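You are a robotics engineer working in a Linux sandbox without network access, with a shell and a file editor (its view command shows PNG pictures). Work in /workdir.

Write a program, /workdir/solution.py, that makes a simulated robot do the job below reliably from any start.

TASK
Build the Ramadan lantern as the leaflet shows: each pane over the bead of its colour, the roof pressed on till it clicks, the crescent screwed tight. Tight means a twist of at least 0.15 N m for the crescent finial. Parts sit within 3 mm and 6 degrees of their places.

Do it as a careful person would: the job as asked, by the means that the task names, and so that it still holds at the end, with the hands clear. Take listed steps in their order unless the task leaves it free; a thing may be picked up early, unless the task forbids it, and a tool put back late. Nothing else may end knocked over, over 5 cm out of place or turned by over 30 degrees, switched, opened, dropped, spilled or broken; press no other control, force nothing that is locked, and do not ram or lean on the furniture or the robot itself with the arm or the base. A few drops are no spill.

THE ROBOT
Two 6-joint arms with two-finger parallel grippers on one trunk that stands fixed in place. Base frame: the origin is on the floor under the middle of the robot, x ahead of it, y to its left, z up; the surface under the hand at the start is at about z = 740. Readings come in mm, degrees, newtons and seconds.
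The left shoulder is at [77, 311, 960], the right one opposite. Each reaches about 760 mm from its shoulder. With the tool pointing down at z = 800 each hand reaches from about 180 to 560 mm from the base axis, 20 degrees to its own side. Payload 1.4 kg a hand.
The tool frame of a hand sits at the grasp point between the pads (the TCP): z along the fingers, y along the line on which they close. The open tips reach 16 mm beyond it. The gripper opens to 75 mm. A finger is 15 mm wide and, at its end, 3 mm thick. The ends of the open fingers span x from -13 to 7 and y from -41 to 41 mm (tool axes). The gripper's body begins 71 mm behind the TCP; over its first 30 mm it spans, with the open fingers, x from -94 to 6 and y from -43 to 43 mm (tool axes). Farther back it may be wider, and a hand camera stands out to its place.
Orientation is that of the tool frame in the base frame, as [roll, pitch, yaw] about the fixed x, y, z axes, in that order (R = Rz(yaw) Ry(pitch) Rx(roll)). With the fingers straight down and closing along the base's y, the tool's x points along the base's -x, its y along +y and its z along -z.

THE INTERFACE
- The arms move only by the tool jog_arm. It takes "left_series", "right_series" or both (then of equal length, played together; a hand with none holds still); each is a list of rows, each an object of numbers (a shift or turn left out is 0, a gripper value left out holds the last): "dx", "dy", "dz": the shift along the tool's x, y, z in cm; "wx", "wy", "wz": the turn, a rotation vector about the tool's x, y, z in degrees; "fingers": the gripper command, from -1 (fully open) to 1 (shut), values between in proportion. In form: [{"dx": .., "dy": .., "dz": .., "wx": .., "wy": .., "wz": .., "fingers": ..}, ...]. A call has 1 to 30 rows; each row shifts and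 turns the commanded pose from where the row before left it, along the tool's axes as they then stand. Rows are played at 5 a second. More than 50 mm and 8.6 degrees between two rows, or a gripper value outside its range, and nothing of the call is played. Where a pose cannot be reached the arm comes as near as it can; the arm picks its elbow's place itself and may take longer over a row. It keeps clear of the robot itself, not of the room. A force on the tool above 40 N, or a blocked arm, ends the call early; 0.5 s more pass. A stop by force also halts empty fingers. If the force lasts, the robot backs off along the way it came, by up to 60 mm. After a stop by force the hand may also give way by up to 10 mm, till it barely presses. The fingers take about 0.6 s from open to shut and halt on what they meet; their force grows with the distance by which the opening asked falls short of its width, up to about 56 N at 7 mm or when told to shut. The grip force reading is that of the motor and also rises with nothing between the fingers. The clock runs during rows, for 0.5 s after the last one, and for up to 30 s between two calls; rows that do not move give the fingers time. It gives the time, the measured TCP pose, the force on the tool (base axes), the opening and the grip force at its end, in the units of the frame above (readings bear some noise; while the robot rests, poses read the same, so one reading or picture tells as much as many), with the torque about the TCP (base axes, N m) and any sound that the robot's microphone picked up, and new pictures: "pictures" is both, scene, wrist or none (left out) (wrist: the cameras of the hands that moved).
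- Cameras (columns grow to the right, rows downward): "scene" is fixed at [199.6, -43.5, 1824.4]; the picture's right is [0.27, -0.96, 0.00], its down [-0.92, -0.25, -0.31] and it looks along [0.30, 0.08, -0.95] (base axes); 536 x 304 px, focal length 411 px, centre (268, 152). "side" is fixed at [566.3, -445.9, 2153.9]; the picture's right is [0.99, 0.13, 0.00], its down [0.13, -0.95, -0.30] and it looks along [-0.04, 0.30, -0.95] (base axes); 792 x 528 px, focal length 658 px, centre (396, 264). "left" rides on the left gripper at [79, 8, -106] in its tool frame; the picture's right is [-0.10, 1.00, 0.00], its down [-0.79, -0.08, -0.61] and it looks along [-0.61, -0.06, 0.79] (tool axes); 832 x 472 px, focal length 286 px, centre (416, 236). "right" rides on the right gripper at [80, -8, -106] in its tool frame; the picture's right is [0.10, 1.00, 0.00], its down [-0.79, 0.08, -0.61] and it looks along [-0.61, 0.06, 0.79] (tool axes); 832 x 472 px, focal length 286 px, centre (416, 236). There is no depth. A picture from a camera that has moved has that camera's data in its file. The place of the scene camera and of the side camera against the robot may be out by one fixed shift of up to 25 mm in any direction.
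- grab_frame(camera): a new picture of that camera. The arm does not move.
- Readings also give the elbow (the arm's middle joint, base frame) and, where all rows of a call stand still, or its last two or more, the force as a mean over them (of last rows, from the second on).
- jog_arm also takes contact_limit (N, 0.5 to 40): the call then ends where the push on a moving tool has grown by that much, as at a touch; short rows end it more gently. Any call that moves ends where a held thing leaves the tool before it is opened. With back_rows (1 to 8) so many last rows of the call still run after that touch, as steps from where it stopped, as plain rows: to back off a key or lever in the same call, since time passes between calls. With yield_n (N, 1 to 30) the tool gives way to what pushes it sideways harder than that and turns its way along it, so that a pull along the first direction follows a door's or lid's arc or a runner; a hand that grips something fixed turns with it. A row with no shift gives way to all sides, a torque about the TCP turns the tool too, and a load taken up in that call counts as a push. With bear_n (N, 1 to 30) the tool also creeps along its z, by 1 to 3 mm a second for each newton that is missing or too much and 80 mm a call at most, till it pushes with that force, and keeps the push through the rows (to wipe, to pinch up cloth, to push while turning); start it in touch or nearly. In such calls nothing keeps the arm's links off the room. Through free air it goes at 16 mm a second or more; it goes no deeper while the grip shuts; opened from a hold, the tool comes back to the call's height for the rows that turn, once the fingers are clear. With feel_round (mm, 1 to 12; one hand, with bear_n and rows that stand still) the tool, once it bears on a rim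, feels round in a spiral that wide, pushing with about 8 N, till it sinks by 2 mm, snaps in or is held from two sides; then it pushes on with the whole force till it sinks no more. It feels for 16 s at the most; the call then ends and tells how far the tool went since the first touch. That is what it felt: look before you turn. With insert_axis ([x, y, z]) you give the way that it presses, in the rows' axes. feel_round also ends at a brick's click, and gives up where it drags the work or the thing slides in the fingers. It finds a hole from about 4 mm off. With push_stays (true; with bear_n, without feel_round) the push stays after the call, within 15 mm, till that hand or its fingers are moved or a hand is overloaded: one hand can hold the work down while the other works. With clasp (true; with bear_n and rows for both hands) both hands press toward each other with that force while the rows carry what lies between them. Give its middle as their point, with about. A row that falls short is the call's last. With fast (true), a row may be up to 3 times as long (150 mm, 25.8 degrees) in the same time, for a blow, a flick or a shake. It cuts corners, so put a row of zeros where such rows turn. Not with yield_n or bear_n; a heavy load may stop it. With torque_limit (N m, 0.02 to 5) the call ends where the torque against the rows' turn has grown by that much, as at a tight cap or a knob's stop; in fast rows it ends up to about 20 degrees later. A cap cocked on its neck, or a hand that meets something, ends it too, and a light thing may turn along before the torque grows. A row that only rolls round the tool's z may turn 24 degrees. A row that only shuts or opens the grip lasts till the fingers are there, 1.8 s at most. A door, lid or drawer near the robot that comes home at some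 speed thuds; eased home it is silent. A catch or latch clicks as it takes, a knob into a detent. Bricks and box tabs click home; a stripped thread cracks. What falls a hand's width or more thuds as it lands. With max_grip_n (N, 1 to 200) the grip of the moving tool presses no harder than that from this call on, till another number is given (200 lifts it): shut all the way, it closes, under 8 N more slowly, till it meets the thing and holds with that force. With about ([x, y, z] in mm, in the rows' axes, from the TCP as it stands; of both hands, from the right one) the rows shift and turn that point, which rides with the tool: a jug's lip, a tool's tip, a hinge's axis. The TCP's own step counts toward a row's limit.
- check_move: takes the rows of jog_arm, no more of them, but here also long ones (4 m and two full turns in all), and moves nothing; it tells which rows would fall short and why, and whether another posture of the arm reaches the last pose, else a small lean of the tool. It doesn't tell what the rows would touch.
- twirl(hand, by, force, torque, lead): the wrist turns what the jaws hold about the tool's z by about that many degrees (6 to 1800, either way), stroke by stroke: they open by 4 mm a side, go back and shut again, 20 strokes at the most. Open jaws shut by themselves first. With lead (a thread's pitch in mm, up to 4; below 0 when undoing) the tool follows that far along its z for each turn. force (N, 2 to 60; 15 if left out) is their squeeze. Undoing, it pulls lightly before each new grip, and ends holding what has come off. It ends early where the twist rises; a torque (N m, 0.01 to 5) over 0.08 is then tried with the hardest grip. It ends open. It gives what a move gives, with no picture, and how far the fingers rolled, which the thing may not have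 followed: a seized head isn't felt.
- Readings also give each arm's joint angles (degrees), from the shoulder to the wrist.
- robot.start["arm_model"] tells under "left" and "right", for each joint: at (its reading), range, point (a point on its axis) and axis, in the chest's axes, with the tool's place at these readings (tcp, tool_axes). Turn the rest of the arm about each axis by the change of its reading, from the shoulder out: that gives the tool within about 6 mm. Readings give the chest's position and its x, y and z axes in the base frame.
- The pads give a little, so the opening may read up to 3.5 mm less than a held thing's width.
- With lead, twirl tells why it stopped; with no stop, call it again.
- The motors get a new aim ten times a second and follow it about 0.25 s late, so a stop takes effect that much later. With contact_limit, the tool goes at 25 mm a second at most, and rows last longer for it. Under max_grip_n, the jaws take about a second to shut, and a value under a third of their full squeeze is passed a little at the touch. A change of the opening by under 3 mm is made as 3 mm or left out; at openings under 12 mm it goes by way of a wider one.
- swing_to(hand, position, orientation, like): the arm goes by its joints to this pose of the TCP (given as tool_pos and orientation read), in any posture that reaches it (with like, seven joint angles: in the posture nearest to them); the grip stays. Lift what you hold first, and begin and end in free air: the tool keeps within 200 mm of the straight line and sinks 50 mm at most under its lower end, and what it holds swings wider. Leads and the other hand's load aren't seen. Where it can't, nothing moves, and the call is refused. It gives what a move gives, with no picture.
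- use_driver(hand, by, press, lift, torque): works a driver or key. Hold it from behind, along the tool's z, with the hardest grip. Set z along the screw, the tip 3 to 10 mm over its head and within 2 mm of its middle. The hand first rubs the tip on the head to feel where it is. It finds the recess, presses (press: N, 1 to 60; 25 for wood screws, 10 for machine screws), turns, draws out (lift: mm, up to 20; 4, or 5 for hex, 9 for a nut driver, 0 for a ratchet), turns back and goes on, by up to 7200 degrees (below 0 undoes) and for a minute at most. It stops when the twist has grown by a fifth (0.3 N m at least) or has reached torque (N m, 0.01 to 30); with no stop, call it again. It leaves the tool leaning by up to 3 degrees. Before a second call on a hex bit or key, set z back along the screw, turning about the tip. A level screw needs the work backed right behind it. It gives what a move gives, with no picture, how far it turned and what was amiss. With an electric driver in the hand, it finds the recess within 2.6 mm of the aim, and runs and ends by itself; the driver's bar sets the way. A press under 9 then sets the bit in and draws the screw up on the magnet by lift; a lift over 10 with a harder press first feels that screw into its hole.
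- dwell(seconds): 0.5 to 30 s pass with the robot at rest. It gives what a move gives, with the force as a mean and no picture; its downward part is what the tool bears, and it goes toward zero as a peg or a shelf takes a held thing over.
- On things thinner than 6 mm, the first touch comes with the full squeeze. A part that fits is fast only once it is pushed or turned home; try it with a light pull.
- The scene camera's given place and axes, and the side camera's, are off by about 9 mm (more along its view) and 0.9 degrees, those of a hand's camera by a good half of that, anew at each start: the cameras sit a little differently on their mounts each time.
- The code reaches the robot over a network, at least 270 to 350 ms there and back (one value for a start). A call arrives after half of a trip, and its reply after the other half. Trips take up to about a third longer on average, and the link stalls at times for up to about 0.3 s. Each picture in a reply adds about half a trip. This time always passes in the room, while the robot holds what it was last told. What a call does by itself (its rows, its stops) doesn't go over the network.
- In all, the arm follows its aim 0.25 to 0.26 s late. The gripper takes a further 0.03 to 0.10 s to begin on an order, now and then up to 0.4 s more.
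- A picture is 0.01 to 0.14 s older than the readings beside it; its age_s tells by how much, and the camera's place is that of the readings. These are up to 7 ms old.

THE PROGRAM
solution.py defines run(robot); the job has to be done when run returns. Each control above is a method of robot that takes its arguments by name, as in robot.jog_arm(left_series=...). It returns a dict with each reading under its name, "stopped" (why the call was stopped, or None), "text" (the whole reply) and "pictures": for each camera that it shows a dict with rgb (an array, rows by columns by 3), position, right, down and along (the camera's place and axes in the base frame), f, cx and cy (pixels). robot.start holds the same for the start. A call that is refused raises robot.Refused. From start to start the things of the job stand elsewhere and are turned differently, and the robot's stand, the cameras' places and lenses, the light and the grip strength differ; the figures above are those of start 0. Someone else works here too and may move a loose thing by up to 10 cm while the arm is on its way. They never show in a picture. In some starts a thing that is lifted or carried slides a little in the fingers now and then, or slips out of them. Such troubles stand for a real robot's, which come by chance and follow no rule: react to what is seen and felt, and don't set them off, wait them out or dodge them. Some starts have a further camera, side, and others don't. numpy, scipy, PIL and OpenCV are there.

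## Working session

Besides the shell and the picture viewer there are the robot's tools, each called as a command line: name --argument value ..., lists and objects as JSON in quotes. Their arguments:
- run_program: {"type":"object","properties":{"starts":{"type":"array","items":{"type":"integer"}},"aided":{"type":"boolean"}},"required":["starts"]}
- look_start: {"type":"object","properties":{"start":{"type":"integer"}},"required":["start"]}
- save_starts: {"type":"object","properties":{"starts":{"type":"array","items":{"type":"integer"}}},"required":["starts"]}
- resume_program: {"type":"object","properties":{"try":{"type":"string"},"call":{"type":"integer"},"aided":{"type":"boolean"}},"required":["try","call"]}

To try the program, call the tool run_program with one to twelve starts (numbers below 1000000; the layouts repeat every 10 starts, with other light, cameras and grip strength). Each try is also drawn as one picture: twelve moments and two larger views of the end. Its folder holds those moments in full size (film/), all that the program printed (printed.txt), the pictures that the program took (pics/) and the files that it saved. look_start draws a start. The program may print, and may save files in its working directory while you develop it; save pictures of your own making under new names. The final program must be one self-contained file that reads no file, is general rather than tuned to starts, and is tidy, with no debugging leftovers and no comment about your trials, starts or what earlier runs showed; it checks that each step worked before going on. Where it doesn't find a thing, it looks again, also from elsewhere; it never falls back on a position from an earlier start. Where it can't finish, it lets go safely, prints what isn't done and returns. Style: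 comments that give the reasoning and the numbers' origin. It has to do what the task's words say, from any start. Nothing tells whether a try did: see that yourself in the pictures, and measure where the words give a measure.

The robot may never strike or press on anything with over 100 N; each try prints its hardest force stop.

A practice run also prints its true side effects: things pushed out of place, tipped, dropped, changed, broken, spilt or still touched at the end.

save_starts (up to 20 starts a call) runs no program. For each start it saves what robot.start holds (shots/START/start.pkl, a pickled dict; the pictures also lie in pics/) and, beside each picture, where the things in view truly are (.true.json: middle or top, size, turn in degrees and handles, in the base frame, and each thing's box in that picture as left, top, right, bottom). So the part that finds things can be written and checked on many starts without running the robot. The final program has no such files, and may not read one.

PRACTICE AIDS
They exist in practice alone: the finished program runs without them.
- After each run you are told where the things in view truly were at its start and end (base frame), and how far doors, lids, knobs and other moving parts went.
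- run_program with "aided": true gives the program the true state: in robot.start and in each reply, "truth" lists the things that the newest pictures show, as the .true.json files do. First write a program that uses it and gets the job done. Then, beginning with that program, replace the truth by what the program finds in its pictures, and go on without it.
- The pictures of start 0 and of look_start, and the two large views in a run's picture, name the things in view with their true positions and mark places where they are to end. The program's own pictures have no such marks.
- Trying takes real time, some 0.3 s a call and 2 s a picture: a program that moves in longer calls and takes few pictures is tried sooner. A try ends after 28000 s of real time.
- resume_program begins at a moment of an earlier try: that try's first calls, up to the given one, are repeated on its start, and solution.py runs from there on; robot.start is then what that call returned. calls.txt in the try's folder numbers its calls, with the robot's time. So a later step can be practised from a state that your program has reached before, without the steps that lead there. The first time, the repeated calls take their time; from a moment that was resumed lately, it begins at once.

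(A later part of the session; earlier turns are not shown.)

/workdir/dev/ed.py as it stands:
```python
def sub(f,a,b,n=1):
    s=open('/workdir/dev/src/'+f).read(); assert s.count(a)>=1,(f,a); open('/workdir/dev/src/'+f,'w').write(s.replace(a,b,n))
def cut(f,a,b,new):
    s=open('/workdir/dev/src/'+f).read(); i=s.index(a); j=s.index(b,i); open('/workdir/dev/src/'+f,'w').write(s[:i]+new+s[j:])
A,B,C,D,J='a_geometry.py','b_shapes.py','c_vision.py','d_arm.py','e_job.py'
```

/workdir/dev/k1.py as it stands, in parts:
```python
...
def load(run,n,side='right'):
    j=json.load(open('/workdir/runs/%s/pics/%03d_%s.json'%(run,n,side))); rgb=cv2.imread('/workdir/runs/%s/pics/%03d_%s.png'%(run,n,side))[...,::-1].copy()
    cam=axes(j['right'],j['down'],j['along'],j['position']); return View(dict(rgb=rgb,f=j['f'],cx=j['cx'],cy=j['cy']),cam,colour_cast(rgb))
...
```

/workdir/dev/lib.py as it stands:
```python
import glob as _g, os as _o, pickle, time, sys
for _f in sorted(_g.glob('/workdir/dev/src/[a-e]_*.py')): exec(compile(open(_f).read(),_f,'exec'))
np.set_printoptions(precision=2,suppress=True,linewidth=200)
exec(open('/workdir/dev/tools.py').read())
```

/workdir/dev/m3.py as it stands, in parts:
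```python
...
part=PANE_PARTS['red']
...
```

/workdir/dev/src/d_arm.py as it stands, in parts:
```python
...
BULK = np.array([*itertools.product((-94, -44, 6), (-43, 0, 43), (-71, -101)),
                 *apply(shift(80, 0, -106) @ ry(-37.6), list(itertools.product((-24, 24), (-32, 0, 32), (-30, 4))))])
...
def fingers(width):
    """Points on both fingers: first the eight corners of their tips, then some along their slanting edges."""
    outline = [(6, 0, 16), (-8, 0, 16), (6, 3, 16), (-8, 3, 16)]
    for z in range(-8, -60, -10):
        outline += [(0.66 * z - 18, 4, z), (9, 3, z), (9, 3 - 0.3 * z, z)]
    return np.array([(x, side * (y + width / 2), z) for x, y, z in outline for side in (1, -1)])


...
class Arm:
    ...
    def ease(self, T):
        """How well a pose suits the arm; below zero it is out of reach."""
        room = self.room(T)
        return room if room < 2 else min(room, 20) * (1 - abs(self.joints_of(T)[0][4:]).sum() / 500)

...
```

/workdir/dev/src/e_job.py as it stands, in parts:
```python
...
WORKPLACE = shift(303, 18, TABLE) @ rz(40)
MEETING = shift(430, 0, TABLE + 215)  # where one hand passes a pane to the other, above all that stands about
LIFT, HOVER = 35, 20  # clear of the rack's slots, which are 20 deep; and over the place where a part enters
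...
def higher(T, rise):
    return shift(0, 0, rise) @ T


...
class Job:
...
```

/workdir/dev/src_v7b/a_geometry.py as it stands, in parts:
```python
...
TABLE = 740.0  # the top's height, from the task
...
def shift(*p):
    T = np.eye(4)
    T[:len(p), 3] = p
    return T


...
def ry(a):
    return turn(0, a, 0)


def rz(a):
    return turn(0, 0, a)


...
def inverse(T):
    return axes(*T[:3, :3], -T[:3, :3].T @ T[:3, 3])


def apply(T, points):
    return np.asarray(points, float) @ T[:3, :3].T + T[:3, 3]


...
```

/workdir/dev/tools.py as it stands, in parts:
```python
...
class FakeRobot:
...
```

```bash
cd /workdir/dev; sed -n 740,1040p src/e_job.py
```

```text
                arm.go(higher(arm.tool, clear - gap), aim @ shift(0, 0, clear) @ inverse(arm.held), pace=0.3, pictures='wrist')
            elif crooked or gap > clear + 6 or norm(error[:2]) > 6:
                arm.go(aim @ shift(0, 0, clear) @ inverse(arm.held), pace=0.36, pictures='wrist')
            else:
                arm.settle(foot, apply(aim, (clear - 2) * UP))
                short = arm.sink(foot, apply(aim, -part.bite * UP))
                log('sunk', short, (inverse(aim) @ arm.tool @ arm.held)[:3, 3])
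                stops, touching = stops + [arm.tool[2, 3]], True
            view = self.view()
        raise Failed('it would not go in')

    def put(self, part, seat):
        arm = self.arm
        place = self.enter(part, seat)
        end = place @ shift(0, 0, self.release(part, seat, arm.held)[1])
        if (arm.tool @ arm.held)[2, 3] - end[2, 3] > 10:
            arm.go(end @ shift(0, 0, 5) @ inverse(arm.held), pace=0.25)
        short = arm.sink(arm.held[:3, 3], end[:3, 3])
        log('down', short, amounts(inverse(end) @ arm.tool @ arm.held))
        # The roof rests up to 6 high on its catches. A pane that has strayed sideways is beside its grooves.
        if short > 6 + 2 * (part is ROOF_PART) or norm((end - arm.tool @ arm.held)[:2, 3]) > 6:
            arm.go(higher(end, part.entry - seat[2, 3] + 10) @ inverse(arm.held), pace=0.3)
            raise Failed('it stuck on its way down')
        if part is ROOF_PART:
            self.press_home()
        arm.let_go(part.opening)
        self.top = max(self.top, seat[2, 3] + 2 * part.shape.middle[2])
        # A hand that came from the side leaves that way; the others go straight up.
        back = arm.tool @ shift(0, 0, -45)
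        arm.go(back if arm.tool[2, 2] > -0.6 and arm.room(back) > 0 else higher(arm.tool, 30), pace=0.4)

    def press_home(self):
        """Presses the roof on, ever harder, till it is heard to click; the robot stops itself at 40 N."""
        arm = self.arm
        foot = arm.held[:3, 3]
        for force in range(6, 40, 4):
            clicked = self.clicked()
            arm.press(foot, -force * UP)
            log('press', force, apply(arm.tool, foot), arm.reply[arm.side + '_ft_force'], arm.heard)
            if clicked:
                break
        arm.press(foot, ZERO)
        if not self.clicked():
            arm.go(higher(arm.tool, 20), pace=0.3)
            raise Failed('it did not click')

    def clicked(self):
        return any(sound in self.arm.heard for sound in ('snap', 'click'))

    def push_down(self, seat, rise):
        """Pushes a pane that hangs in its grooves home with the shut fingertips."""
        arm, top = self.arm, self.frame @ seat @ shift(0, 0, PANE_HEIGHT)
        T = max((top @ rz(side) @ ry(pitch) @ shift(0, 0, -16) for side in (90, 270) for pitch in range(150, 211, 10)),
                key=lambda T: min(arm.ease(T), arm.ease(higher(T, rise + 20)), self.gap(T)) + 20 * -T[2, 2])
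        self.travel(higher(T, rise + 20), width=0)
        arm.sink(16 * UP, top[:3, 3])
        arm.go(higher(T, rise + 20), pace=0.4)

    def inspect(self, part, seat, azimuth=0.0):
        """Looks at the part's seat from the side. Returns the part's pose in the lantern, or None if it is not there."""
        # The roof hides the posts' tops, so the frame's foot has to be in its picture too.
        middle = apply(self.frame, 85 * UP) if part is ROOF_PART else apply(self.frame @ seat, part.shape.middle)
        facing = wrap(heading((self.frame @ seat)[:, 1]) - heading(middle - self.arm.base), 180)
        azimuth += 0.6 * facing if part.fence else 0
        bare, self.lantern = self.lantern, self.lantern.joined(part.shape, seat, edges=False)
        try:
            for more, distance in ((0, 220), (30, 260), (-30, 260)):
                view = self.look_at(middle, distance + 50 * (part is ROOF_PART), azimuth + more, 55 if seat[2, 3] < ROOF_SEAT else 30)
                frame = self.find_lantern(view, self.frame).pose if view else None
                if frame is None:
                    self.seek_lantern()
                    continue
                view.blockers.append((bare, frame))
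                yaws = range(0, 180, 20) if part is FINIAL_PART else (0,)
                fits = [view.fit(part.shape, frame @ higher(seat, rise) @ rz(yaw), 3, (1, 1, 4, 1, 1, 2 + 2 * len(yaws)))
                        for rise in (0, -6, 6, 14, 24, *range(34, 85 * (part.fence > 0), 10)) for yaw in yaws]
                fit = best_fit(fits)
                log('inspect', fit.score, fit.count, '' if fit.pose is None else (round(float(view.share(part.shape, fit.pose)), 2),
                    amounts(inverse(frame @ seat) @ fit.pose)))
                if fit.score > 0.5 and view.share(part.shape, fit.pose) > 0.3:
                    error = amounts(inverse(frame @ seat) @ fit.pose)
                    if not part.fence or (error[2] > -5 and abs(error[5]) < 4.5):  # else it stands beside its grooves
                        return inverse(frame) @ fit.pose
            return None
        finally:
            self.lantern = bare

    def seated(self, part, seat):
        """Whether pictures show the part down in its seat. If so, it counts as part of the lantern from now on."""
        for azimuth in (0, 20, -20, 40):
            found = self.inspect(part, seat, azimuth)
            if found is None:
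                return False
            rise = found[2, 3] - seat[2, 3]
            if rise < 3.5 or part is FINIAL_PART:  # that one is still to be turned
                if part is not FINIAL_PART:
                    self.lantern = self.lantern.joined(part.shape, seat, edges=part in (ROOF_PART, DOME_PART))
                return True
            if part.fence:
                with self.retrying('pushing the pane home'):
                    self.push_down(seat, rise)
        raise Lost('it stays too high')

    @contextlib.contextmanager
    def retrying(self, what):
        """Catches a failed try and backs the hand off, ready for the next one."""
        try:
            yield
        except Failed as trouble:
            print(f'{what}: {trouble}; trying again')
            with contextlib.suppress(Failed):
                for arm in (self.left, self.right):
                    if arm.part and not arm.still_holds():
                        self.last_place, self.neighbours = arm.tool[:2, 3], []
                self.arm.go(higher(self.arm.tool, 30), pace=0.4)
            if norm(self.other.tool[:2, 3] - MEETING[:2, 3]) < 150:  # a pane was being passed
                for _ in range(2):
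                    with contextlib.suppress(Failed):
                        self.park()
                    self.arm, self.neighbours = self.other, []

    def mount(self, part, seats):
        """Fetches a part and puts it in the first of the seats that suits, till a picture shows it there.

        That seat is struck off the list.
        """
        self.last_place, self.neighbours, self.tried = None, [], []
        for _ in range(12):
            with self.retrying(part.shape.name):
                if self.top == POST_TOP and self.astray()[0] > 45:
                    self.bring_frame()
                if self.other.part:
                    self.use(self.other)
                if not self.arm.part:
                    pose = self.hunt(part)
                    tries = sum(norm(T[:3, 3] - apply(pose, part.shape.middle)) < 70 for T in self.tried)
                    if self.drags(part, pose) and (tries >= 2 or self.plan(part, pose, seats[-1], {})[1] is None):
                        self.drag(part, pose)
                        continue
                    self.take(part, pose, next((s for s in seats[:-1] if self.plan(part, pose, s, {})[0] > 0), seats[-1]))
                for choice, seat in enumerate(seats):
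                    merit, turned = self.best_turn(part, seat, self.arm.held)
                    log('turn', merit, choice)
                    if merit >= 1 and self.doubts < 2:
                        break
                else:
                    (self.hand_over if part.fence else self.lay_aside)(seats[-1])
                    continue
                self.arm.heard = ''
                self.put(part, turned)
                self.last_place = self.frame[:2, 3]
                if not self.seated(part, turned):
                    raise Failed('it is not in its place')
                del seats[choice]
                return
        raise Lost('it could not be put in its place')

    # -- the crescent

    def screw(self, finial):
        """Turns the crescent down its thread by half turns, then tightens it. finial is its pose in the lantern."""
        arm, centre, tilt = self.arm, apply(self.frame, NUT_GRIP * UP), 0
        ahead = heading(centre - arm.base)

        def grip(azimuth, rise=0.0):
            # Leaning by 13 degrees keeps the wrist in reach all the way round; higher up it has to lean more.
            return shift(*centre + rise * UP) @ rz(ahead) @ ry(-tilt) @ rz(azimuth) @ ry(167 - 0.3 * max(rise, 0))

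        def sweep(end, rise=0.0):
            start = wrap(heading(arm.tool[:, 1]) - 90 - ahead)
            return [grip(azimuth, rise) for azimuth in np.linspace(start, end, 7)[1:]]

        tilt = np.clip(4 - arm.room(grip(90)), 0, 8)  # far out, the pads have to take up a slant
        self.travel(grip(0, 68), width=50, pictures='wrist')
        for rise in (30, 0):
            centre = apply(self.follow_lantern(self.view()), NUT_GRIP * UP)
            arm.go(grip(0, arm.tool[2, 3] - centre[2]), grip(0, rise), pace=0.36, pictures='wrist')
        # The fingers take the nut on both sides of the crescent's plate.
        azimuth = wrap(heading((self.frame @ finial)[:, 0]) - ahead, 180)
        try:
            for _ in range(24):
                azimuth += 180 * (azimuth < -75)
                arm.hold(width=50)
                arm.go(*sweep(azimuth))
                arm.settle(ZERO, centre, 1.2)
                arm.hold(width=0, max_grip_n=40)
                if abs(arm.width - FINIAL_PART.width) > 4:
                    raise Failed('the fingers missed the nut')
                snug = arm.go(*sweep(-90, -3), torque_limit=0.15)
                log('stroke', snug, arm.width, arm.reply[arm.side + '_wrist_torque'], arm.reply[arm.side + '_ft_force'], arm.tool[:3, 3] - centre)
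                if snug and self.tighten(centre):
                    return
                azimuth = wrap(heading(arm.tool[:, 1]) - 90 - ahead)
            raise Failed('it did not get tight')
        finally:
            arm.let_go(50)
            arm.go(*sweep(0), grip(0, 68), pace=0.7)

    def tighten(self, centre):
        """Turns on in small steps till the twist reads twice what is asked, as friction is in the reading too.

        The twist grows by 0.017 N m a degree, and the whole lantern turns along from 0.45 N m on.
        """
        arm, twists = self.arm, [0.0]
        for _ in range(14):
            aim = about(centre, rz(-2)) @ arm.aim
            if abs(arm.joints_of(aim)[0][5]) > JOINT_SPANS[5]:
                break
            arm.play(arm.bridge(arm.joints_of(aim)[0], 3), max_grip_n=200)
            twists.append(arm.reply[arm.side + '_wrist_torque'][2])
            if min(twists[-2:]) > 0.32 or (len(twists) > 4 and max(twists) < 0.11):  # tight, or it was a false stop
                break
        log('twists', twists)
        arm.press(ZERO, ZERO)
        return sorted(twists)[-2:][0] > 0.24

    def screw_tight(self):
        """Screws the crescent on with the nearer arm, till it is tight and a picture shows it down on the dome."""
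        tight = False
        for _ in range(6):
            with self.retrying('screwing the crescent'):
                self.use(min((self.left, self.right), key=lambda arm: norm(self.frame[:3, 3] - arm.base) - 25 * (arm is self.arm)))
                finial = self.inspect(FINIAL_PART, shift(0, 0, FINIAL_SEAT))
                if tight and finial is not None and finial[2, 3] < FINIAL_SEAT + 3:
                    return
                tight = False
                if finial is None:
                    self.mount(FINIAL_PART, [shift(0, 0, FINIAL_START)])
                    continue
                self.screw(finial)
                tight = True
        raise Lost('it could not be screwed tight')

    # -- the leaflet

    def build(self, todo):
        """Works through the leaflet, striking each step off the list as it is done."""
        for arm in (self.right, self.left):
            arm.find_camera()
        self.use(self.left)
        for _ in range(3):
            with self.retrying('setting up the frame'):
                faces = self.set_up_frame()
                break
        else:
            raise Lost('the frame could not be set up')
        for colour, face in faces.items():
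            for half in (0, 180):
                self.lantern = self.lantern.joined(bead(colour), rz(60 * face + half), edges=False)
        steps = [(CANDLE_PART, [shift(0, 0, FLOOR)]),
                 *((PANE_PARTS[colour], [rz(60 * face + half) @ shift(0, PANE_APOTHEM, FLOOR) for half in (0, 180)])
                   for colour, face in faces.items()),
                 (ROOF_PART, [shift(0, 0, ROOF_SEAT)]), (DOME_PART, [shift(0, 0, DOME_SEAT)]),
                 (FINIAL_PART, [shift(0, 0, FINIAL_START)])]
        put_off = set()
        while steps:
            part, seats = steps.pop(0)
            seats.sort(key=lambda seat: (self.frame @ seat)[0, 3])
            try:
                while seats:
                    self.mount(part, seats)
                    todo.remove(part.shape.name)
            except Lost as trouble:
                if not part.fence or part in put_off:
                    raise
                # The panes go in in any order, and one that has fallen among the others is easier to get once they are gone.
                print(f'{part.shape.name}: {trouble}; coming back to it after the other panes')
                put_off.add(part)
                steps.insert(-3, (part, seats))
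                self.clear_away()
        self.screw_tight()
        todo.remove('screwing')

    def clear_away(self):
        """Sets down whatever is still held and takes the hand away."""
        with contextlib.suppress(Failed):
            if self.other.part:
                self.use(self.other)
            if self.arm.part:
                self.lay_aside(shift(0, 0, FLOOR))
        with contextlib.suppress(Failed):
            self.park()


def run(robot):
    job = Job(robot)
    todo = ['candle', *(f'{colour} pane' for colour in GLASS for _ in range(2)), 'roof', 'dome', 'finial', 'screwing']
    try:
        job.build(todo)
        print('The lantern is built.')
    except (Failed, Lost) as trouble:
        print(f'Stopped, as {trouble}. Not done: {", ".join(todo)}.')
    job.clear_away()
```

```bash
cd /workdir/dev; cat src/d_arm.py; cat src/a_geometry.py
```

```text
# ---------------------------------------------------------------- one arm

# Link sizes from robot.start["arm_model"]: the shoulder stands 20 off the first axis, the forearm is
# bent by 13.76 degrees, and the TCP lies 44.5 beside the last axis.
SHOULDER_OUT, UPPER_ARM, FOREARM, FOREARM_BEND, WRIST, HAND, TCP_ASIDE = 20, 264, 252.2, 13.76, 74, 166.1, 44.5
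JOINT_MIDDLES, JOINT_SPANS = np.array([0, 30, 0, 0, 0, 0]), np.array([120, 88, 165, 88, 88, 118])
# Friction leaves each joint about this far behind its command (degrees, command less reading at rest).
FRICTION = np.array([0.22, 0.52, 0.46, 0.33, 0.28, 0.26])
STIFFNESS = np.array([80, 80, 80, 10, 10, 10])  # N m per radian, from the force and the lag when pressing
WRIST_POINT = np.array([-TCP_ASIDE, 0, -HAND])
OPEN = 75.0
# The corners of the gripper's body, from the task, and of the camera's housing.
BULK = np.array([*itertools.product((-94, -44, 6), (-43, 0, 43), (-71, -101)),
                 *apply(shift(80, 0, -106) @ ry(-37.6), list(itertools.product((-24, 24), (-32, 0, 32), (-30, 4))))])


PAD = np.array([(-7, 0, 15), (5, 0, 15), (0, 0, 8), (0, 0, 0)])  # points between the pads, from the tips to the TCP


def fingers(width):
    """Points on both fingers: first the eight corners of their tips, then some along their slanting edges."""
    outline = [(6, 0, 16), (-8, 0, 16), (6, 3, 16), (-8, 3, 16)]
    for z in range(-8, -60, -10):
        outline += [(0.66 * z - 18, 4, z), (9, 3, z), (9, 3 - 0.3 * z, z)]
    return np.array([(x, side * (y + width / 2), z) for x, y, z in outline for side in (1, -1)])


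def off_stand(T):
    """How far the hand at T is ahead of the bound at which check_move begins to warn of the robot's body."""
    x, _, z = apply(T, BULK).T
    return (x + np.maximum(z - 900, 0)).min() - 150


class Arm:
    """Moves one hand by its true pose.

    Joints here are heading, shoulder, elbow, wrist pitch, wrist yaw and roll, with the same signs for both arms.
    """

    def __init__(self, robot, side):
        self.robot, self.side = robot, side
        self.left = 1 if side == 'left' else -1
        self.base = np.array([60.6, 300.0 * self.left, 960.0])
        right, along = unit([-0.0975 * self.left, 0.995, 0]), unit([-0.609, -0.0597 * self.left, 0.791])
        self.mount = axes(right, np.cross(along, right), along, [79.5, 8 * self.left, -106.5])
        self.errors = np.zeros(9)                   # see flex()
        self.lag = np.array([-FRICTION, FRICTION])  # command less reading after a turn backward, and forward
        self.sightings, self.casts = [], []
        self.part = None                            # what it holds
        self.gripped = self.held = None             # that part's pose in the tool's axes: as expected, and as last seen
        self.hold_score = 1.0                       # how well the expected one has fitted
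        self.load_seen = True                       # whether the last picture showed it
        self.heard = ''
        self.read(robot.start)
        self.aim = self.reading

    # -- kinematics

    def pose_of(self, q):
        T = shift(*self.base) @ rz(q[0]) @ shift(SHOULDER_OUT) @ ry(q[1]) @ shift(0, 0, UPPER_ARM)
        T = T @ ry(q[2] - FOREARM_BEND) @ shift(0, 0, FOREARM) @ ry(q[3] + FOREARM_BEND) @ shift(0, 0, WRIST)
        return T @ rx(-q[4]) @ rz(q[5]) @ shift(TCP_ASIDE, 0, HAND)

    def joints_of(self, T):
        """The joints for a tool pose, and by how much the arm could stretch farther."""
        wrist = apply(T, WRIST_POINT) - self.base
        local = rz(-heading(wrist)) @ T
        yaw = math.degrees(math.asin(clamp(local[1, 2])))
        pitch = math.atan2(local[0, 2], local[2, 2]) % (2 * math.pi)
        out = math.hypot(*wrist[:2]) - SHOULDER_OUT - WRIST * math.sin(pitch)
        up = wrist[2] - WRIST * math.cos(pitch)
        bend = math.acos(clamp((out ** 2 + up ** 2 - UPPER_ARM ** 2 - FOREARM ** 2) / (2 * UPPER_ARM * FOREARM)))
        lean = math.atan2(out, up) - math.atan2(FOREARM * math.sin(bend), UPPER_ARM + FOREARM * math.cos(bend))
        shoulder, elbow, pitch = math.degrees(lean), math.degrees(bend) + FOREARM_BEND, math.degrees(pitch)
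        roll = heading((rx(yaw) @ ry(-pitch) @ local)[:, 0])
        q = np.array([heading(wrist), shoulder, elbow, pitch - shoulder - elbow, yaw, roll])
        return q, UPPER_ARM + FOREARM - math.hypot(out, up)

    def flex(self, q, errors):
        """True less read joints: an offset each, and a give that grows with gravity's lever."""
        upper, fore, hand = np.sin(np.radians([q[1], q[1] + q[2] - FOREARM_BEND, q[1] + q[2] + q[3]]))
        levers = np.array([0.6 * upper + 0.45 * fore + 0.15 * hand, 0.75 * fore + 0.25 * hand, hand])
        return errors[:6] + np.array([0, *errors[6:] * (levers - 0.6), 0, 0])

    def true_pose(self, q, errors=None):
        return self.pose_of(q + self.flex(q, self.errors if errors is None else errors))

    def joints_for(self, T):
        """What the joints read when the tool truly stands at T."""
        q = self.joints_of(T)[0]
        return q - self.flex(q - self.flex(q, self.errors), self.errors)

    def room(self, T):
        """What is left at a true pose to the nearest limit: mm of stretch, degrees of a joint or mm to the stand."""
        q, stretch = self.joints_of(T)
        return min(stretch - 4, (JOINT_SPANS - abs(q - self.flex(q, self.errors) - JOINT_MIDDLES)).min(), off_stand(T))

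    def ease(self, T):
        """How well a pose suits the arm; below zero it is out of reach."""
        room = self.room(T)
        return room if room < 2 else min(room, 20) * (1 - abs(self.joints_of(T)[0][4:]).sum() / 500)

    def jacobian(self, point, q):
        """How a point given in the tool's axes moves, in mm for a degree of each joint."""
        return np.array([apply(self.true_pose(q + d), point) - apply(self.true_pose(q - d), point) for d in np.eye(6) / 2]).T

    def big_joints(self, point, offset, q):
        """The step of the three big joints that moves a point of the tool by an offset."""
        rates = self.jacobian(point, q)[:, :3]
        return np.r_[np.linalg.solve(rates.T @ rates + np.eye(3), rates.T @ offset), 0, 0, 0]

    def nearest(self, T):
        """The joint readings for a true pose. Where a joint cannot go that far, the TCP still keeps its place."""
        q, low, high = self.joints_for(T), JOINT_MIDDLES - JOINT_SPANS - 1.0, JOINT_MIDDLES + JOINT_SPANS + 1.0
        low[2] = FOREARM_BEND + 12  # short of the stretched elbow, where the arm's own solver falters
        if (np.clip(q, low, high) != q).any():
            for _ in range(5):
                q = np.clip(q, low, high)
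                q += self.big_joints(ZERO, (T - self.true_pose(q))[:3, 3], q)
        return np.clip(q, low, high)

    @property
    def tool(self):
        return self.true_pose(self.q)

    @property
    def command(self):
        return self.joints_of(self.aim)[0]

    # -- talking to the robot

    def read(self, reply):
        roll, pitch, yaw = reply[self.side + '_orientation']
        self.reply = reply
        self.reading = shift(*reply[self.side + '_tool_pos']) @ rz(yaw) @ ry(pitch) @ rx(roll)
        self.q = self.joints_of(self.reading)[0]  # finer than the joint readings, which are rounded
        self.width = reply[self.side + '_width']
        self.heard += ' '.join(line for line in reply['text'].splitlines() if 'heard' in line)

    def regain_aim(self):
        """Rows are steps from the commanded pose, so after a mishap that is set anew to where the hand has come to rest."""
        place, turned, joints = (self.reply[f'{self.side}_{name}'] for name in ('tool_pos', 'orientation', 'joint angles'))
        with contextlib.suppress(self.robot.Refused):
            self.read(self.robot.swing_to(hand=self.side, position=place, orientation=turned, like=joints))

    def play(self, commands, width=None, **options):
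        """Sends joint commands as rows, 30 to a call. Returns whether a limit given in the options ended them."""
        for first in range(0, len(commands), 30):
            rows, aim = [], self.aim
            for pose in map(self.pose_of, commands[first:first + 30]):
                x = amounts(inverse(aim) @ pose) / [10, 10, 10, 1, 1, 1]
                rows.append(dict(zip(('dx', 'dy', 'dz', 'wx', 'wy', 'wz'), map(float, x))))
                aim = pose
            if width is not None:
                rows[0]['fingers'] = 1 - 2 * float(width) / OPEN
            sent = {name: value for name, value in options.items() if first + 30 >= len(commands) or name != 'pictures'}
            try:
                self.read(self.robot.jog_arm(**{self.side + '_series': rows}, **sent))
            except self.robot.Refused as refusal:
                raise Failed(str(refusal)) from refusal
            self.aim = aim
            trouble = self.reply['stopped'] or ('out of reach' in self.reply['text'] and 'the arm fell short')
            if trouble:
                self.aim = self.reading
                if 'amount asked' in trouble:
                    return True
                self.regain_aim()
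                raise Failed(trouble)
            if self.part and self.width < self.part.width - 8:
                raise Failed('it slipped out of the fingers')
        return False

    def bridge(self, command, least=1):
        """Rows from the present command to this one; a row takes 50 mm and 8.6 degrees at most."""
        x = amounts(inverse(self.aim) @ self.pose_of(command))
        return list(np.linspace(self.command, command, 1 + least + int(max(norm(x[:3]) / 40, norm(x[3:]) / 7)))[1:])

    def follow(self, path, pace=1.0, **options):
        """Runs through a fine list of joint readings, leading each joint by its lag."""
        path = np.array([self.q, *path])
        poses = [self.pose_of(q) for q in path]
        moves = np.array([amounts(inverse(a) @ b) for a, b in zip(poses, poses[1:])])
        # A row is filled to about three quarters; the rest is left for the lead.
        cost = np.maximum(np.linalg.norm(moves[:, :3], axis=1) / 34, np.linalg.norm(moves[:, 3:], axis=1) / 6.5)
        along = np.r_[0, np.cumsum(cost / pace + 1e-6)]
        # Slower rows at both ends keep the soft arm from swinging.
        speeds = np.r_[0.45, np.ones(max(0, math.ceil(along[-1] - 0.75))), 0.3]
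        times = np.r_[0, np.cumsum(speeds)] / speeds.sum() * along[-1]
        rows = np.array([np.interp(times, along, joint) for joint in path.T]).T
        lead, commands, aim = np.clip(self.command - self.q, *self.lag), [], self.aim
        for before, after in zip(rows, rows[1:]):
            lead = np.where(abs(after - before) > 0.02, np.where(after > before, *self.lag[::-1]), lead)
            commands += self.bridge(after + lead)
            self.aim = self.pose_of(commands[-1])
        self.aim = aim
        stopped = self.play(commands + commands[-1:] * ('pictures' in options), **options)
        # A picture is older than its readings, so the arm has to be at rest; nearly stretched, it creeps for a second.
        if 'pictures' in options and (self.q[2] < 45 or abs(self.command - self.q).max() > 1.3):
            self.play([self.command] * 2, pictures='wrist')
        if not stopped and pace > 0.35:  # slower moves may end in touch; the others tell how far gravity drags
            missed = np.where(np.ptp(path, axis=0) > 1.5, path[-1] - self.q, 0)
            self.lag += 0.3 * np.clip(missed, -0.6, 0.6)
        return stopped

    def go(self, *targets, **options):
        """Straight lines through true tool poses; the wrist turns by its joints, so it never winds up."""
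        path, q, points = [], self.q, self.points()
        for target in targets:
            if self.room(target) < -1:
                raise Failed('a pose is out of reach')
            start, end = self.true_pose(q), self.joints_for(target)
            lows = [apply(T, points)[:, 2].min() for T in (start, target)]
            for f in np.linspace(0, 1, 13)[1:-1]:
                T = self.true_pose(q + f * (end - q))
                T[:3, 3] = (start + f * (target - start))[:3, 3]
                # As the hand turns, none of its corners may dip or swing toward the stand.
                T[2, 3] += max(0, np.interp(f, (0, 1), lows) - apply(T, points)[:, 2].min())
                T[0, 3] += max(0, -1 - off_stand(T))
                path.append(self.nearest(T))
            path.append(end)
            q = end
        return self.follow(path, **options)

    def hold(self, **options):
        self.play([self.command], **options)

    def nudge(self, point, offset):
        """Moves a point of the tool a few mm by the three big joints alone, as the wrist's float in their friction.

        The step counts from the readings, so against something firm it builds up little force.
        """
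        move = self.big_joints(point, offset, self.q)
        turning, way = abs(move) > 0.05, (move > 0).astype(int)
        aim = self.q + move
        self.play(self.bridge(np.where(turning, aim + self.lag[way, range(6)], self.command), 2))
        self.lag[way, range(6)] += np.where(turning, 0.45 * np.clip(aim - self.q, -0.5, 0.5), 0)
        self.lag = self.lag.mean(0) + np.outer([-1, 1], np.clip((self.lag[1] - self.lag[0]) / 2, 0.08, 0.9))

    def settle(self, point, target, within=0.7):
        """Brings a point of the tool onto a target in free air; its height matters less."""
        for _ in range(6):
            error = target - apply(self.tool, point)
            error[2] -= np.clip(error[2], -1, 1)
            if norm(error) < within:
                return
            self.nudge(point, error)

    def sink(self, point, target):
        """Lowers a point of the tool in steps, steering it over the target. Returns how far above that it ends."""
        lag, gaps = self.lag.copy(), []
        for _ in range(16):
            error = target - apply(self.tool, point)
            gaps.append(-error[2])
            if gaps[-1] < 0.8 or (len(gaps) > 3 and gaps[-4] - gaps[-1] < 1.2):
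                break
            self.nudge(point, np.clip(error - 0.5 * UP, [-2, -2, -3], 2))
        self.lag = lag  # what was learnt in touch does not hold in free air
        return gaps[-1]

    def press(self, point, force):
        """Builds up a force at a point of the tool by commanding each joint as far ahead as its spring needs."""
        torque = np.degrees(self.jacobian(point, self.q)).T @ force / 1000
        self.play(self.bridge(self.q + self.lag.mean(0) + np.degrees(torque / STIFFNESS), 3))

    def let_go(self, width):
        self.part = None
        self.hold(width=width)

    def still_holds(self):
        """Gives the fingers time to shut. If the part is gone they open again, as they may have caught it by a stud."""
        self.read(self.robot.dwell(seconds=1.5))
        if self.width < self.part.width - 8:
            self.let_go(self.part.opening)
        return bool(self.part)

    def points(self):
        """Points all round the hand and its load, in the tool's axes."""
        load = apply(self.held, self.part.shape.marks[::4, 0]) if self.part else ZERO[None]
        return np.r_[BULK, fingers(OPEN), load]

    # -- the hand's camera

    def view(self):
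        """The newest picture from where the hand stands, taking one if the last reply had none."""
        if self.side not in (self.reply.get('pictures') or {}):
            self.reply['pictures'] = self.robot.grab_frame(camera=self.side)['pictures']
        picture = self.reply['pictures'][self.side]
        self.casts.append(colour_cast(picture['rgb']))
        view = View(picture, self.tool @ self.mount, np.median(self.casts, axis=0))
        view.blockers.append((hand_shape(self.width), self.tool))
        return view

    def find_camera(self):
        """The camera sits up to a centimetre off its given place; the fingers in its picture tell where."""
        for width in (50, 30, None):
            view, hand = self.view(), hand_shape(self.width)
            view.blockers = []
            starts = [shift(x, y, z) for x in (-4, 4) for y in (-5, 0, 5) for z in (-5, 5)]
            fit = best_fit(view.fit(hand, self.tool @ s, 8, (6, 6, 6, 0.4, 0.4, 0.4), solid=False) for s in starts)
            if fit.score > 0.7:
                self.mount = inverse(fit.pose) @ view.camera
                return
            self.hold(width=width)
        print(f'The {self.side} fingers do not show clearly; going by the given place of their camera.')

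    def calibrate(self, seen, info, group):
        """Refits the joints' errors with one more sighting of the frame, which stands level on the table.

        seen is its pose against the camera; sightings of one group show it at the same place.
        """
        noise = np.linalg.inv(info + 1e-6 * np.eye(6)) + np.diag([1, 1, 1, 0.06, 0.06, 0.06])
        self.sightings.append((self.q, self.mount @ seen, np.linalg.cholesky(np.linalg.inv(noise)).T, group))
        places = {g: self.true_pose(q) @ T for q, T, _, g in self.sightings}

        def misfit(x):
            out = [x[:9] / [0.5, 2, 2, 2.5, 2.5, 2.5, 1.5, 1.5, 1.5]]  # the task gives 2 to 6 degrees in all
            for q, T, weight, g in self.sightings:
                dx, dy, yaw = x[9:].reshape(-1, 3)[list(places).index(g)]
                level = shift(places[g][0, 3] + dx, places[g][1, 3] + dy, TABLE) @ rz(heading(places[g][:, 0]) + yaw)
                out.append(weight @ amounts(inverse(level) @ self.true_pose(q, x[:9]) @ T))
            return np.concatenate(out)

        self.errors = least_squares(misfit, np.r_[self.errors, np.zeros(3 * len(places))], loss='soft_l1',
                                    f_scale=2, ftol=1e-3).x[:9]
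"""Builds the Ramadan lantern in the leaflet's order: candle, panes, roof, dome, crescent.

The arms are soft and their readings are some degrees off, while the fits are a millimetre or two.
So every part is measured by fitting its edges to a wrist picture, both where it lies and again in
the fingers, and is then moved against the lantern as that same picture shows it.

Lengths are in mm, angles in degrees, forces in N. A pose is a 4 x 4 matrix in the base frame.
"""
import contextlib
import copy
import itertools
import math
from collections import namedtuple
from dataclasses import dataclass

import cv2
import numpy as np
from scipy.optimize import least_squares
from scipy.spatial import ConvexHull

TABLE = 740.0  # the top's height, from the task
UP, ZERO = np.array([0.0, 0.0, 1.0]), np.zeros(3)


class Failed(Exception):
    """A try did not work; another one may."""


class Lost(Exception):
    """A step cannot be done."""


# ---------------------------------------------------------------- geometry

def norm(v):
    return float(np.linalg.norm(v))


def unit(v):
    return np.asarray(v, float) / norm(v)


def clamp(cosine):
    return min(1.0, max(-1.0, cosine))


def shift(*p):
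    T = np.eye(4)
    T[:len(p), 3] = p
    return T


def turn(*rotation_vector):
    T = np.eye(4)
    T[:3, :3] = cv2.Rodrigues(np.radians(np.array(rotation_vector, float)))[0]
    return T


def rx(a):
    return turn(a, 0, 0)


def ry(a):
    return turn(0, a, 0)


def rz(a):
    return turn(0, 0, a)


def axes(x, y, z, origin):
    T = np.eye(4)
    T[:3] = np.transpose([x, y, z, origin])
    return T


def inverse(T):
    return axes(*T[:3, :3], -T[:3, :3].T @ T[:3, 3])


def apply(T, points):
    return np.asarray(points, float) @ T[:3, :3].T + T[:3, 3]


def step(x):
    """The pose for a shift and a rotation vector; the inverse of amounts()."""
    return shift(*x[:3]) @ turn(*x[3:])


def amounts(T):
    return np.r_[T[:3, 3], np.degrees(cv2.Rodrigues(T[:3, :3].copy())[0].ravel())]


def heading(v):
    return math.degrees(math.atan2(v[1], v[0]))


def angle(a, b):
    return math.degrees(math.acos(clamp(unit(a) @ unit(b))))


def wrap(a, period=360):
    return (a + period / 2) % period - period / 2


def swing(a, b):
    """The least turn that takes direction a to direction b."""
    across = np.cross(a, b)
    return turn(*across * angle(a, b) / max(norm(across), 1e-9))


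def about(point, T):
    """The turn T made about a point."""
    return shift(*point) @ T @ shift(*-np.asarray(point))
```

```bash
cd /workdir/dev; cat > m4.py <<'E'
from lib import *
job=Job(FakeRobot(pickle.load(open('../shots/200/start.pkl','rb')))); job.frame=WORKPLACE
arm=job.left
for grip in (96,84,70):
  print(grip,' '.join('%d:%.2f'%(p,(lambda v:v[1]/v[2])(apply(inverse(arm.mount),inverse(shift(0,0,grip)@rz(90)@ry(p))[:3,3]))) for p in range(105,260,10)))
E
python m4.py; diff <(grep -n "def release" -A14 src_v7/e_job.py) <(grep -n "def release" -A16 src/e_job.py); cat mc.sh; wc -l mock.py; cat x_drop.py x_d1.py
```

```text
96 105:-0.94 115:-0.85 125:-0.76 135:-0.67 145:-0.58 155:-0.49 165:-0.41 175:-0.33 185:-0.25 195:-0.18 205:-0.10 215:-0.03 225:0.04 235:0.12 245:0.19 255:0.27
84 105:-0.78 115:-0.73 125:-0.66 135:-0.59 145:-0.52 155:-0.45 165:-0.37 175:-0.30 185:-0.23 195:-0.16 205:-0.10 215:-0.03 225:0.04 235:0.11 245:0.17 255:0.24
70 105:-0.62 115:-0.59 125:-0.55 135:-0.50 145:-0.45 155:-0.39 165:-0.33 175:-0.27 185:-0.21 195:-0.15 205:-0.09 215:-0.03 225:0.03 235:0.09 245:0.15 255:0.21
1,15c1,17
< 439:    def release(self, part, seat, held):
< 440-        """How well the arm manages to put a part in a seat, and how far above the seat it lets go."""
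< 441-        T, hand = self.frame @ seat @ inverse(held), np.r_[BULK, fingers(part.opening)[8:], fingers(part.width)[8:]]
< 442-        entering = self.arm.ease(higher(T, part.entry + HOVER - seat[2, 3]))
< 443-        least = max(0, part.fence - apply(seat @ inverse(held), fingers(part.width))[:, 2].min())
< 444-        for rise in np.arange(least, max(least, part.slide) + 1, 12):  # the less it slides, the better
< 445-            merit = min(entering, self.arm.ease(higher(T, rise)), 20 - 0.3 * (rise - least))
< 446-            if merit > 0:
< 447-                merit = min(merit, 2 * self.gap(higher(T, rise), hand) - 6)
< 448-            if merit > 3 or entering < 0:
< 449-                break
< 450-        return merit, rise
< 451-
< 452-    def best_turn(self, part, seat, held):
< 453-        """Of the turns in which the part fits its seat, the one that the arm manages best, and how well."""
---
> 444:    def release(self, part, seat, held):
> 445-        """How well the arm manages to put a part in a seat, and how far above the seat it lets go."""
> 446-        # A pane can only be steered in while the pads hold it and the camera sees its foot and what is below that.
> 447-        _, down, ahead = apply(inverse(self.arm.mount), held[:3, 3])
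> 448-        if part.fence and (abs(inverse(held)[1, 3]) > 7 or not -0.5 < down / ahead < 0.25):
> 449-            return -1, 0
> 450-        T, hand = self.frame @ seat @ inverse(held), np.r_[BULK, fingers(part.opening)[8:], fingers(part.width)[8:]]
> 451-        entering = self.arm.ease(higher(T, part.entry + HOVER - seat[2, 3]))
> 452-        least = max(0, part.fence - apply(seat @ inverse(held), fingers(part.width))[:, 2].min())
> 453-        for rise in np.arange(least, max(least, part.slide) + 1, 12):  # the less it slides, the better
> 454-            merit = min(entering, self.arm.ease(higher(T, rise)), 20 - 0.3 * (rise - least))
> 455-            if merit > 0:
> 456-                merit = min(merit, 2 * self.gap(higher(T, rise), hand) - 6)
> 457-            if merit > 3 or entering < 0:
> 458-                break
> 459-        return merit, rise
> 460-
#!/bin/bash
# mc.sh first last drops...
a=$1; b=$2; shift; shift
seq $a $b | xargs -P2 -I{} sh -c "python mock.py {} \"\$@\" > /tmp/m{}.txt 2>&1" _ "$@"
for s in $(seq $a $b); do echo "$s: $(grep -v '^seated\|slipped\|^fell\|room\|^time' /tmp/m$s.txt | sed 's/; trying again//; s/ \[.*//' | uniq -c | sed 's/^ *//' | tr '\n' '|' | cut -c1-330) $(grep -c room /tmp/m$s.txt)"; done
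109 mock.py
# dev: the program lets parts fall on purpose, to practise getting them back
def inject(job_cls,robot):
    rng=np.random.default_rng(int(abs(robot.start['left_tool_pos'][0]*1000+robot.start['right_ft_force'][0]*100+robot.start['pictures']['left']['rgb'].sum()))%2**31)
    todo=dict(DROPS); h0=job_cls.hover; m1=job_cls.mount
    def hover(job,part,seat):
        n=part.shape.name
        if todo.get(n,0)>0:
            todo[n]-=1; arm=job.arm; mode=rng.choice(MODES)
            if mode>0:
                over=higher(job.frame@seat,part.entry-seat[2,3]+HOVER)@inverse(arm.held)
                a=job.raised(arm.tool,TABLE+max(130,job.top)+18); 
                if mode==1: arm.go(a)
                else:
                    f=rng.uniform(.15,.62); b=job.raised(shift(*(f*(over-a)[:2,3]))@a,TABLE+max(130,job.top)+18); arm.go(a,b)
            log('DROP',n,mode,show(arm.tool)); arm.hold(width=part.opening); arm.robot.dwell(seconds=2); arm.width=0; arm.part=None; job.last_place=arm.tool[:2,3]
            raise Failed('dropped on purpose')
        return h0(job,part,seat)
    def mount(job,part,seats):
        try: return m1(job,part,seats)
        except Lost as e:
            log('LOST',part.shape.name,e); job.clear_away(); 
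            if part in (ROOF_PART,DOME_PART,FINIAL_PART): raise
            seats.pop(0)
    job_cls.hover=hover; job_cls.mount=mount
_run2=_run
def _run(R):
    inject(Job,R); _run2(R)
_S=int(os.getcwd().split('start')[-1]) if 'start' in os.getcwd() else 0
_k=_S%1000; MODES=[0,1,2,2]
if _S<1000: DROPS={}
elif _S<2000: DROPS={'candle':1,'red pane':1,'green pane':1,'blue pane':1,'roof':1,'dome':1,'finial':1}
elif _S<3000: DROPS={('red pane','green pane','blue pane')[_k%3]:1,('candle','roof','dome','finial')[_k%4]:1}
elif _S<4000: DROPS={'red pane':1,'green pane':1,'blue pane':1}
elif _S<5000: DROPS={'candle':1,'roof':1,'dome':1,'finial':1}
if DROPS: Job.screw_tight=lambda job: None
```

```bash
cd /workdir/dev; python - <<'E'
from ed import *
sub(J,'''        # A pane can only be steered in while the pads hold it and the camera sees its foot and what is below that.
        _, down, ahead = apply(inverse(self.arm.mount), held[:3, 3])
        if part.fence and (abs(inverse(held)[1, 3]) > 7 or not -0.5 < down / ahead < 0.25):
            return -1, 0
        T, hand = self.frame @ seat @ inverse(held), np.r_[BULK, fingers(part.opening)[8:], fingers(part.width)[8:]]
        entering = self.arm.ease(higher(T, part.entry + HOVER - seat[2, 3]))
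''','''        T, hand = self.frame @ seat @ inverse(held), np.r_[BULK, fingers(part.opening)[8:], fingers(part.width)[8:]]
        entering = self.arm.ease(higher(T, part.entry + HOVER - seat[2, 3]))
        if part.fence:
            # It can only be steered in while the pads hold it and its foot shows between the picture's top and the fingers.
            _, down, ahead = apply(inverse(self.arm.mount), held[:3, 3])
            entering = min(entering, 78 + 100 * down / ahead, 27 - 100 * down / ahead, 10 * (7 - abs(inverse(held)[1, 3])))
''')
sub(J,"MEETING = shift(430, 0, TABLE + 215)  # where one hand passes a pane to the other, above all that stands about","MEETING = shift(375, 0, TABLE + 240)  # where one hand passes a pane to the other, above all that stands about")
E
grep -h "plan" ../runs/033_*/out.txt ../runs/034_*/out.txt | head -5; for d in ../runs/033_* ../runs/034_* ../runs/031_*; do grep -E "spot|plan|grip" $d/out.txt | awk '/spot/{n=$0~/pane/} /plan/{p=$0} /grip/{if(n)print p}' | awk '{print $5}' | tr '\n' ' '; echo; done; python m3.py
```

```text
#30 plan 69.81 160.0 [-8.25 -0.42  1.87 -0.64 -8.41  0.31]
#31 plan 69.09 160.0 [ 0.21 -0.83 -0.09 -1.99 -0.53 -5.39]
#32 plan 68.84 160.0 [-1.73  0.33  0.69  2.99  1.15  9.03]
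#33 plan 69.13 160.0 [-0.89  1.14  0.34  1.56  0.47  4.24]
#83 plan 60.58 160.0 [-7.18 -1.2   1.69 -1.13 -6.25 -0.71]
[ [ [ [ [ [ 
[-0.65 [ [ [ [ [ 
[-2.32 [ [-1.37 [-0.85 [-0.23 [-0.58 
[-1.93 [ [-1.23 [-0.44 [ [-2.38 
[-0.44 [-0.52 [-0.02 [-0.76 [-0.42 [-0.81 
[ [-0.13 [ [ [ [ 



right [(370, -50, 240), (370, 30, 240), (440, -50, 240), (440, 30, 240)]
   18 90 [(53, 0, -30, 175, 30), (53, 0, -30, 175, 36), (-99,), (51, 0, -30, 180, 34)]
   18 270 [(56, 180, 30, 175, 8), (-99,), (-99,), (-99,)]
   18 70 [(57, 0, -50, 165, 29), (56, 0, -50, 165, 35), (-99,), (53, 0, -50, 155, 33)]
   18 110 [(46, 0, -10, 155, 30), (46, 0, -10, 155, 37), (-99,), (38, 0, -10, 160, 34)]
   6 25 [(-17, 0, -90, 125, 24), (-18, 0, -90, 125, 30), (-24, 0, -90, 125, 23), (-21, 0, -90, 120, 28)]
   6 5 [(-99,), (-99,), (-99,), (-99,)]
   6 35 [(46, 0, -70, 145, 11), (46, 0, -70, 145, 11), (-24, 0, -90, 125, 23), (46, 0, -70, 145, 11)]
   18 50 [(46, 0, -70, 145, 30), (46, 0, -70, 145, 36), (-40, 0, -90, 125, 16), (46, 0, -70, 145, 34)]
   6 335 [(-17, 180, 90, 125, 13), (-99,), (-24, 180, 90, 125, 15), (-99,)]
   18 310 [(46, 180, 70, 145, 9), (-99,), (-29, 180, 90, 125, 13), (-99,)]
left [(370, -50, 240), (370, 30, 240), (440, -50, 240), (440, 30, 240)]
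   18 90 [(-15, 180, -30, 175, 30), (-16, 180, -30, 175, 36), (-99,), (-19, 180, -30, 180, 34)]
   18 270 [(-12, 0, 30, 175, 8), (-99,), (-99,), (-99,)]
   18 70 [(-12, 180, -50, 165, 29), (-14, 180, -50, 165, 35), (-99,), (-14, 180, -50, 160, 33)]
   18 110 [(-24, 180, -10, 155, 30), (-23, 180, -10, 155, 37), (-99,), (-32, 180, -10, 160, 34)]
   6 25 [(-18, 180, -90, 125, 24), (40, 180, -90, 115, 30), (-26, 180, -90, 125, 23), (41, 180, -90, 115, 28)]
   6 5 [(-99,), (-99,), (-99,), (-99,)]
   6 35 [(-12, 180, -70, 145, 11), (-15, 180, -70, 145, 11), (-26, 180, -90, 125, 23), (42, 180, -70, 125, 11)]
   18 50 [(-12, 180, -70, 145, 30), (-15, 180, -70, 145, 36), (-40, 180, -90, 125, 16), (33, 180, -70, 135, 34)]
   6 335 [(-18, 0, 90, 125, 13), (-99,), (-26, 0, 90, 125, 15), (-99,)]
   18 310 [(-12, 0, 70, 145, 9), (-99,), (-29, 0, 90, 125, 13), (-99,)]
left 0 115:-9 125:-5 135:9 145:5 155:9 165:12 175:13 185:1 195:-9 205:-9 215:-9 225:-9 235:-9 245:-9
left 60 115:-9 125:-9 135:-9 145:0 155:8 165:12 175:8 185:9 195:13 205:4 215:5 225:0 235:-9 245:-9
left 120 115:-6 125:2 135:11 145:12 155:12 165:11 175:3 185:0 195:1 205:3 215:4 225:5 235:4 245:1
left 180 115:-6 125:2 135:11 145:12 155:12 165:13 175:-2 185:-9 195:-9 205:-9 215:-9 225:-9 235:-9 245:-9
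left 240 115:-6 125:2 135:11 145:12 155:12 165:11 175:3 185:-1 195:1 205:2 215:3 225:3 235:2 245:0
left 300 115:-6 125:2 135:6 145:8 155:9 165:11 175:8 185:9 195:12 205:15 215:15 225:14 235:14 245:7
right 0 115:-6 125:2 135:11 145:11 155:8 165:5 175:1 185:5 195:8 205:11 215:14 225:9 235:6 245:7
right 60 115:-9 125:-9 135:-9 145:0 155:8 165:12 175:8 185:0 195:-2 205:-5 215:1 225:0 235:-9 245:-9
right 120 115:-6 125:2 135:6 145:8 155:9 165:12 175:10 185:-1 195:-9 205:-9 215:-9 225:-9 235:-9 245:-9
right 180 115:-9 125:-4 135:0 145:2 155:3 165:4 175:3 185:4 195:5 205:5 215:4 225:2 235:0 245:-7
right 240 115:-6 125:2 135:11 145:12 155:12 165:9 175:-9 185:-9 195:-9 205:-9 215:-9 225:-9 235:-9 245:-9
right 300 115:-6 125:2 135:11 145:12 155:12 165:11 175:-9 185:-9 195:-9 205:-9 215:-9 225:-9 235:-9 245:-9grep: ../runs/034_start153/out.txt: No such file or directory
grep: ../runs/034_start158/out.txt: No such file or directory
grep: ../runs/031_*/out.txt: No such file or directory
```

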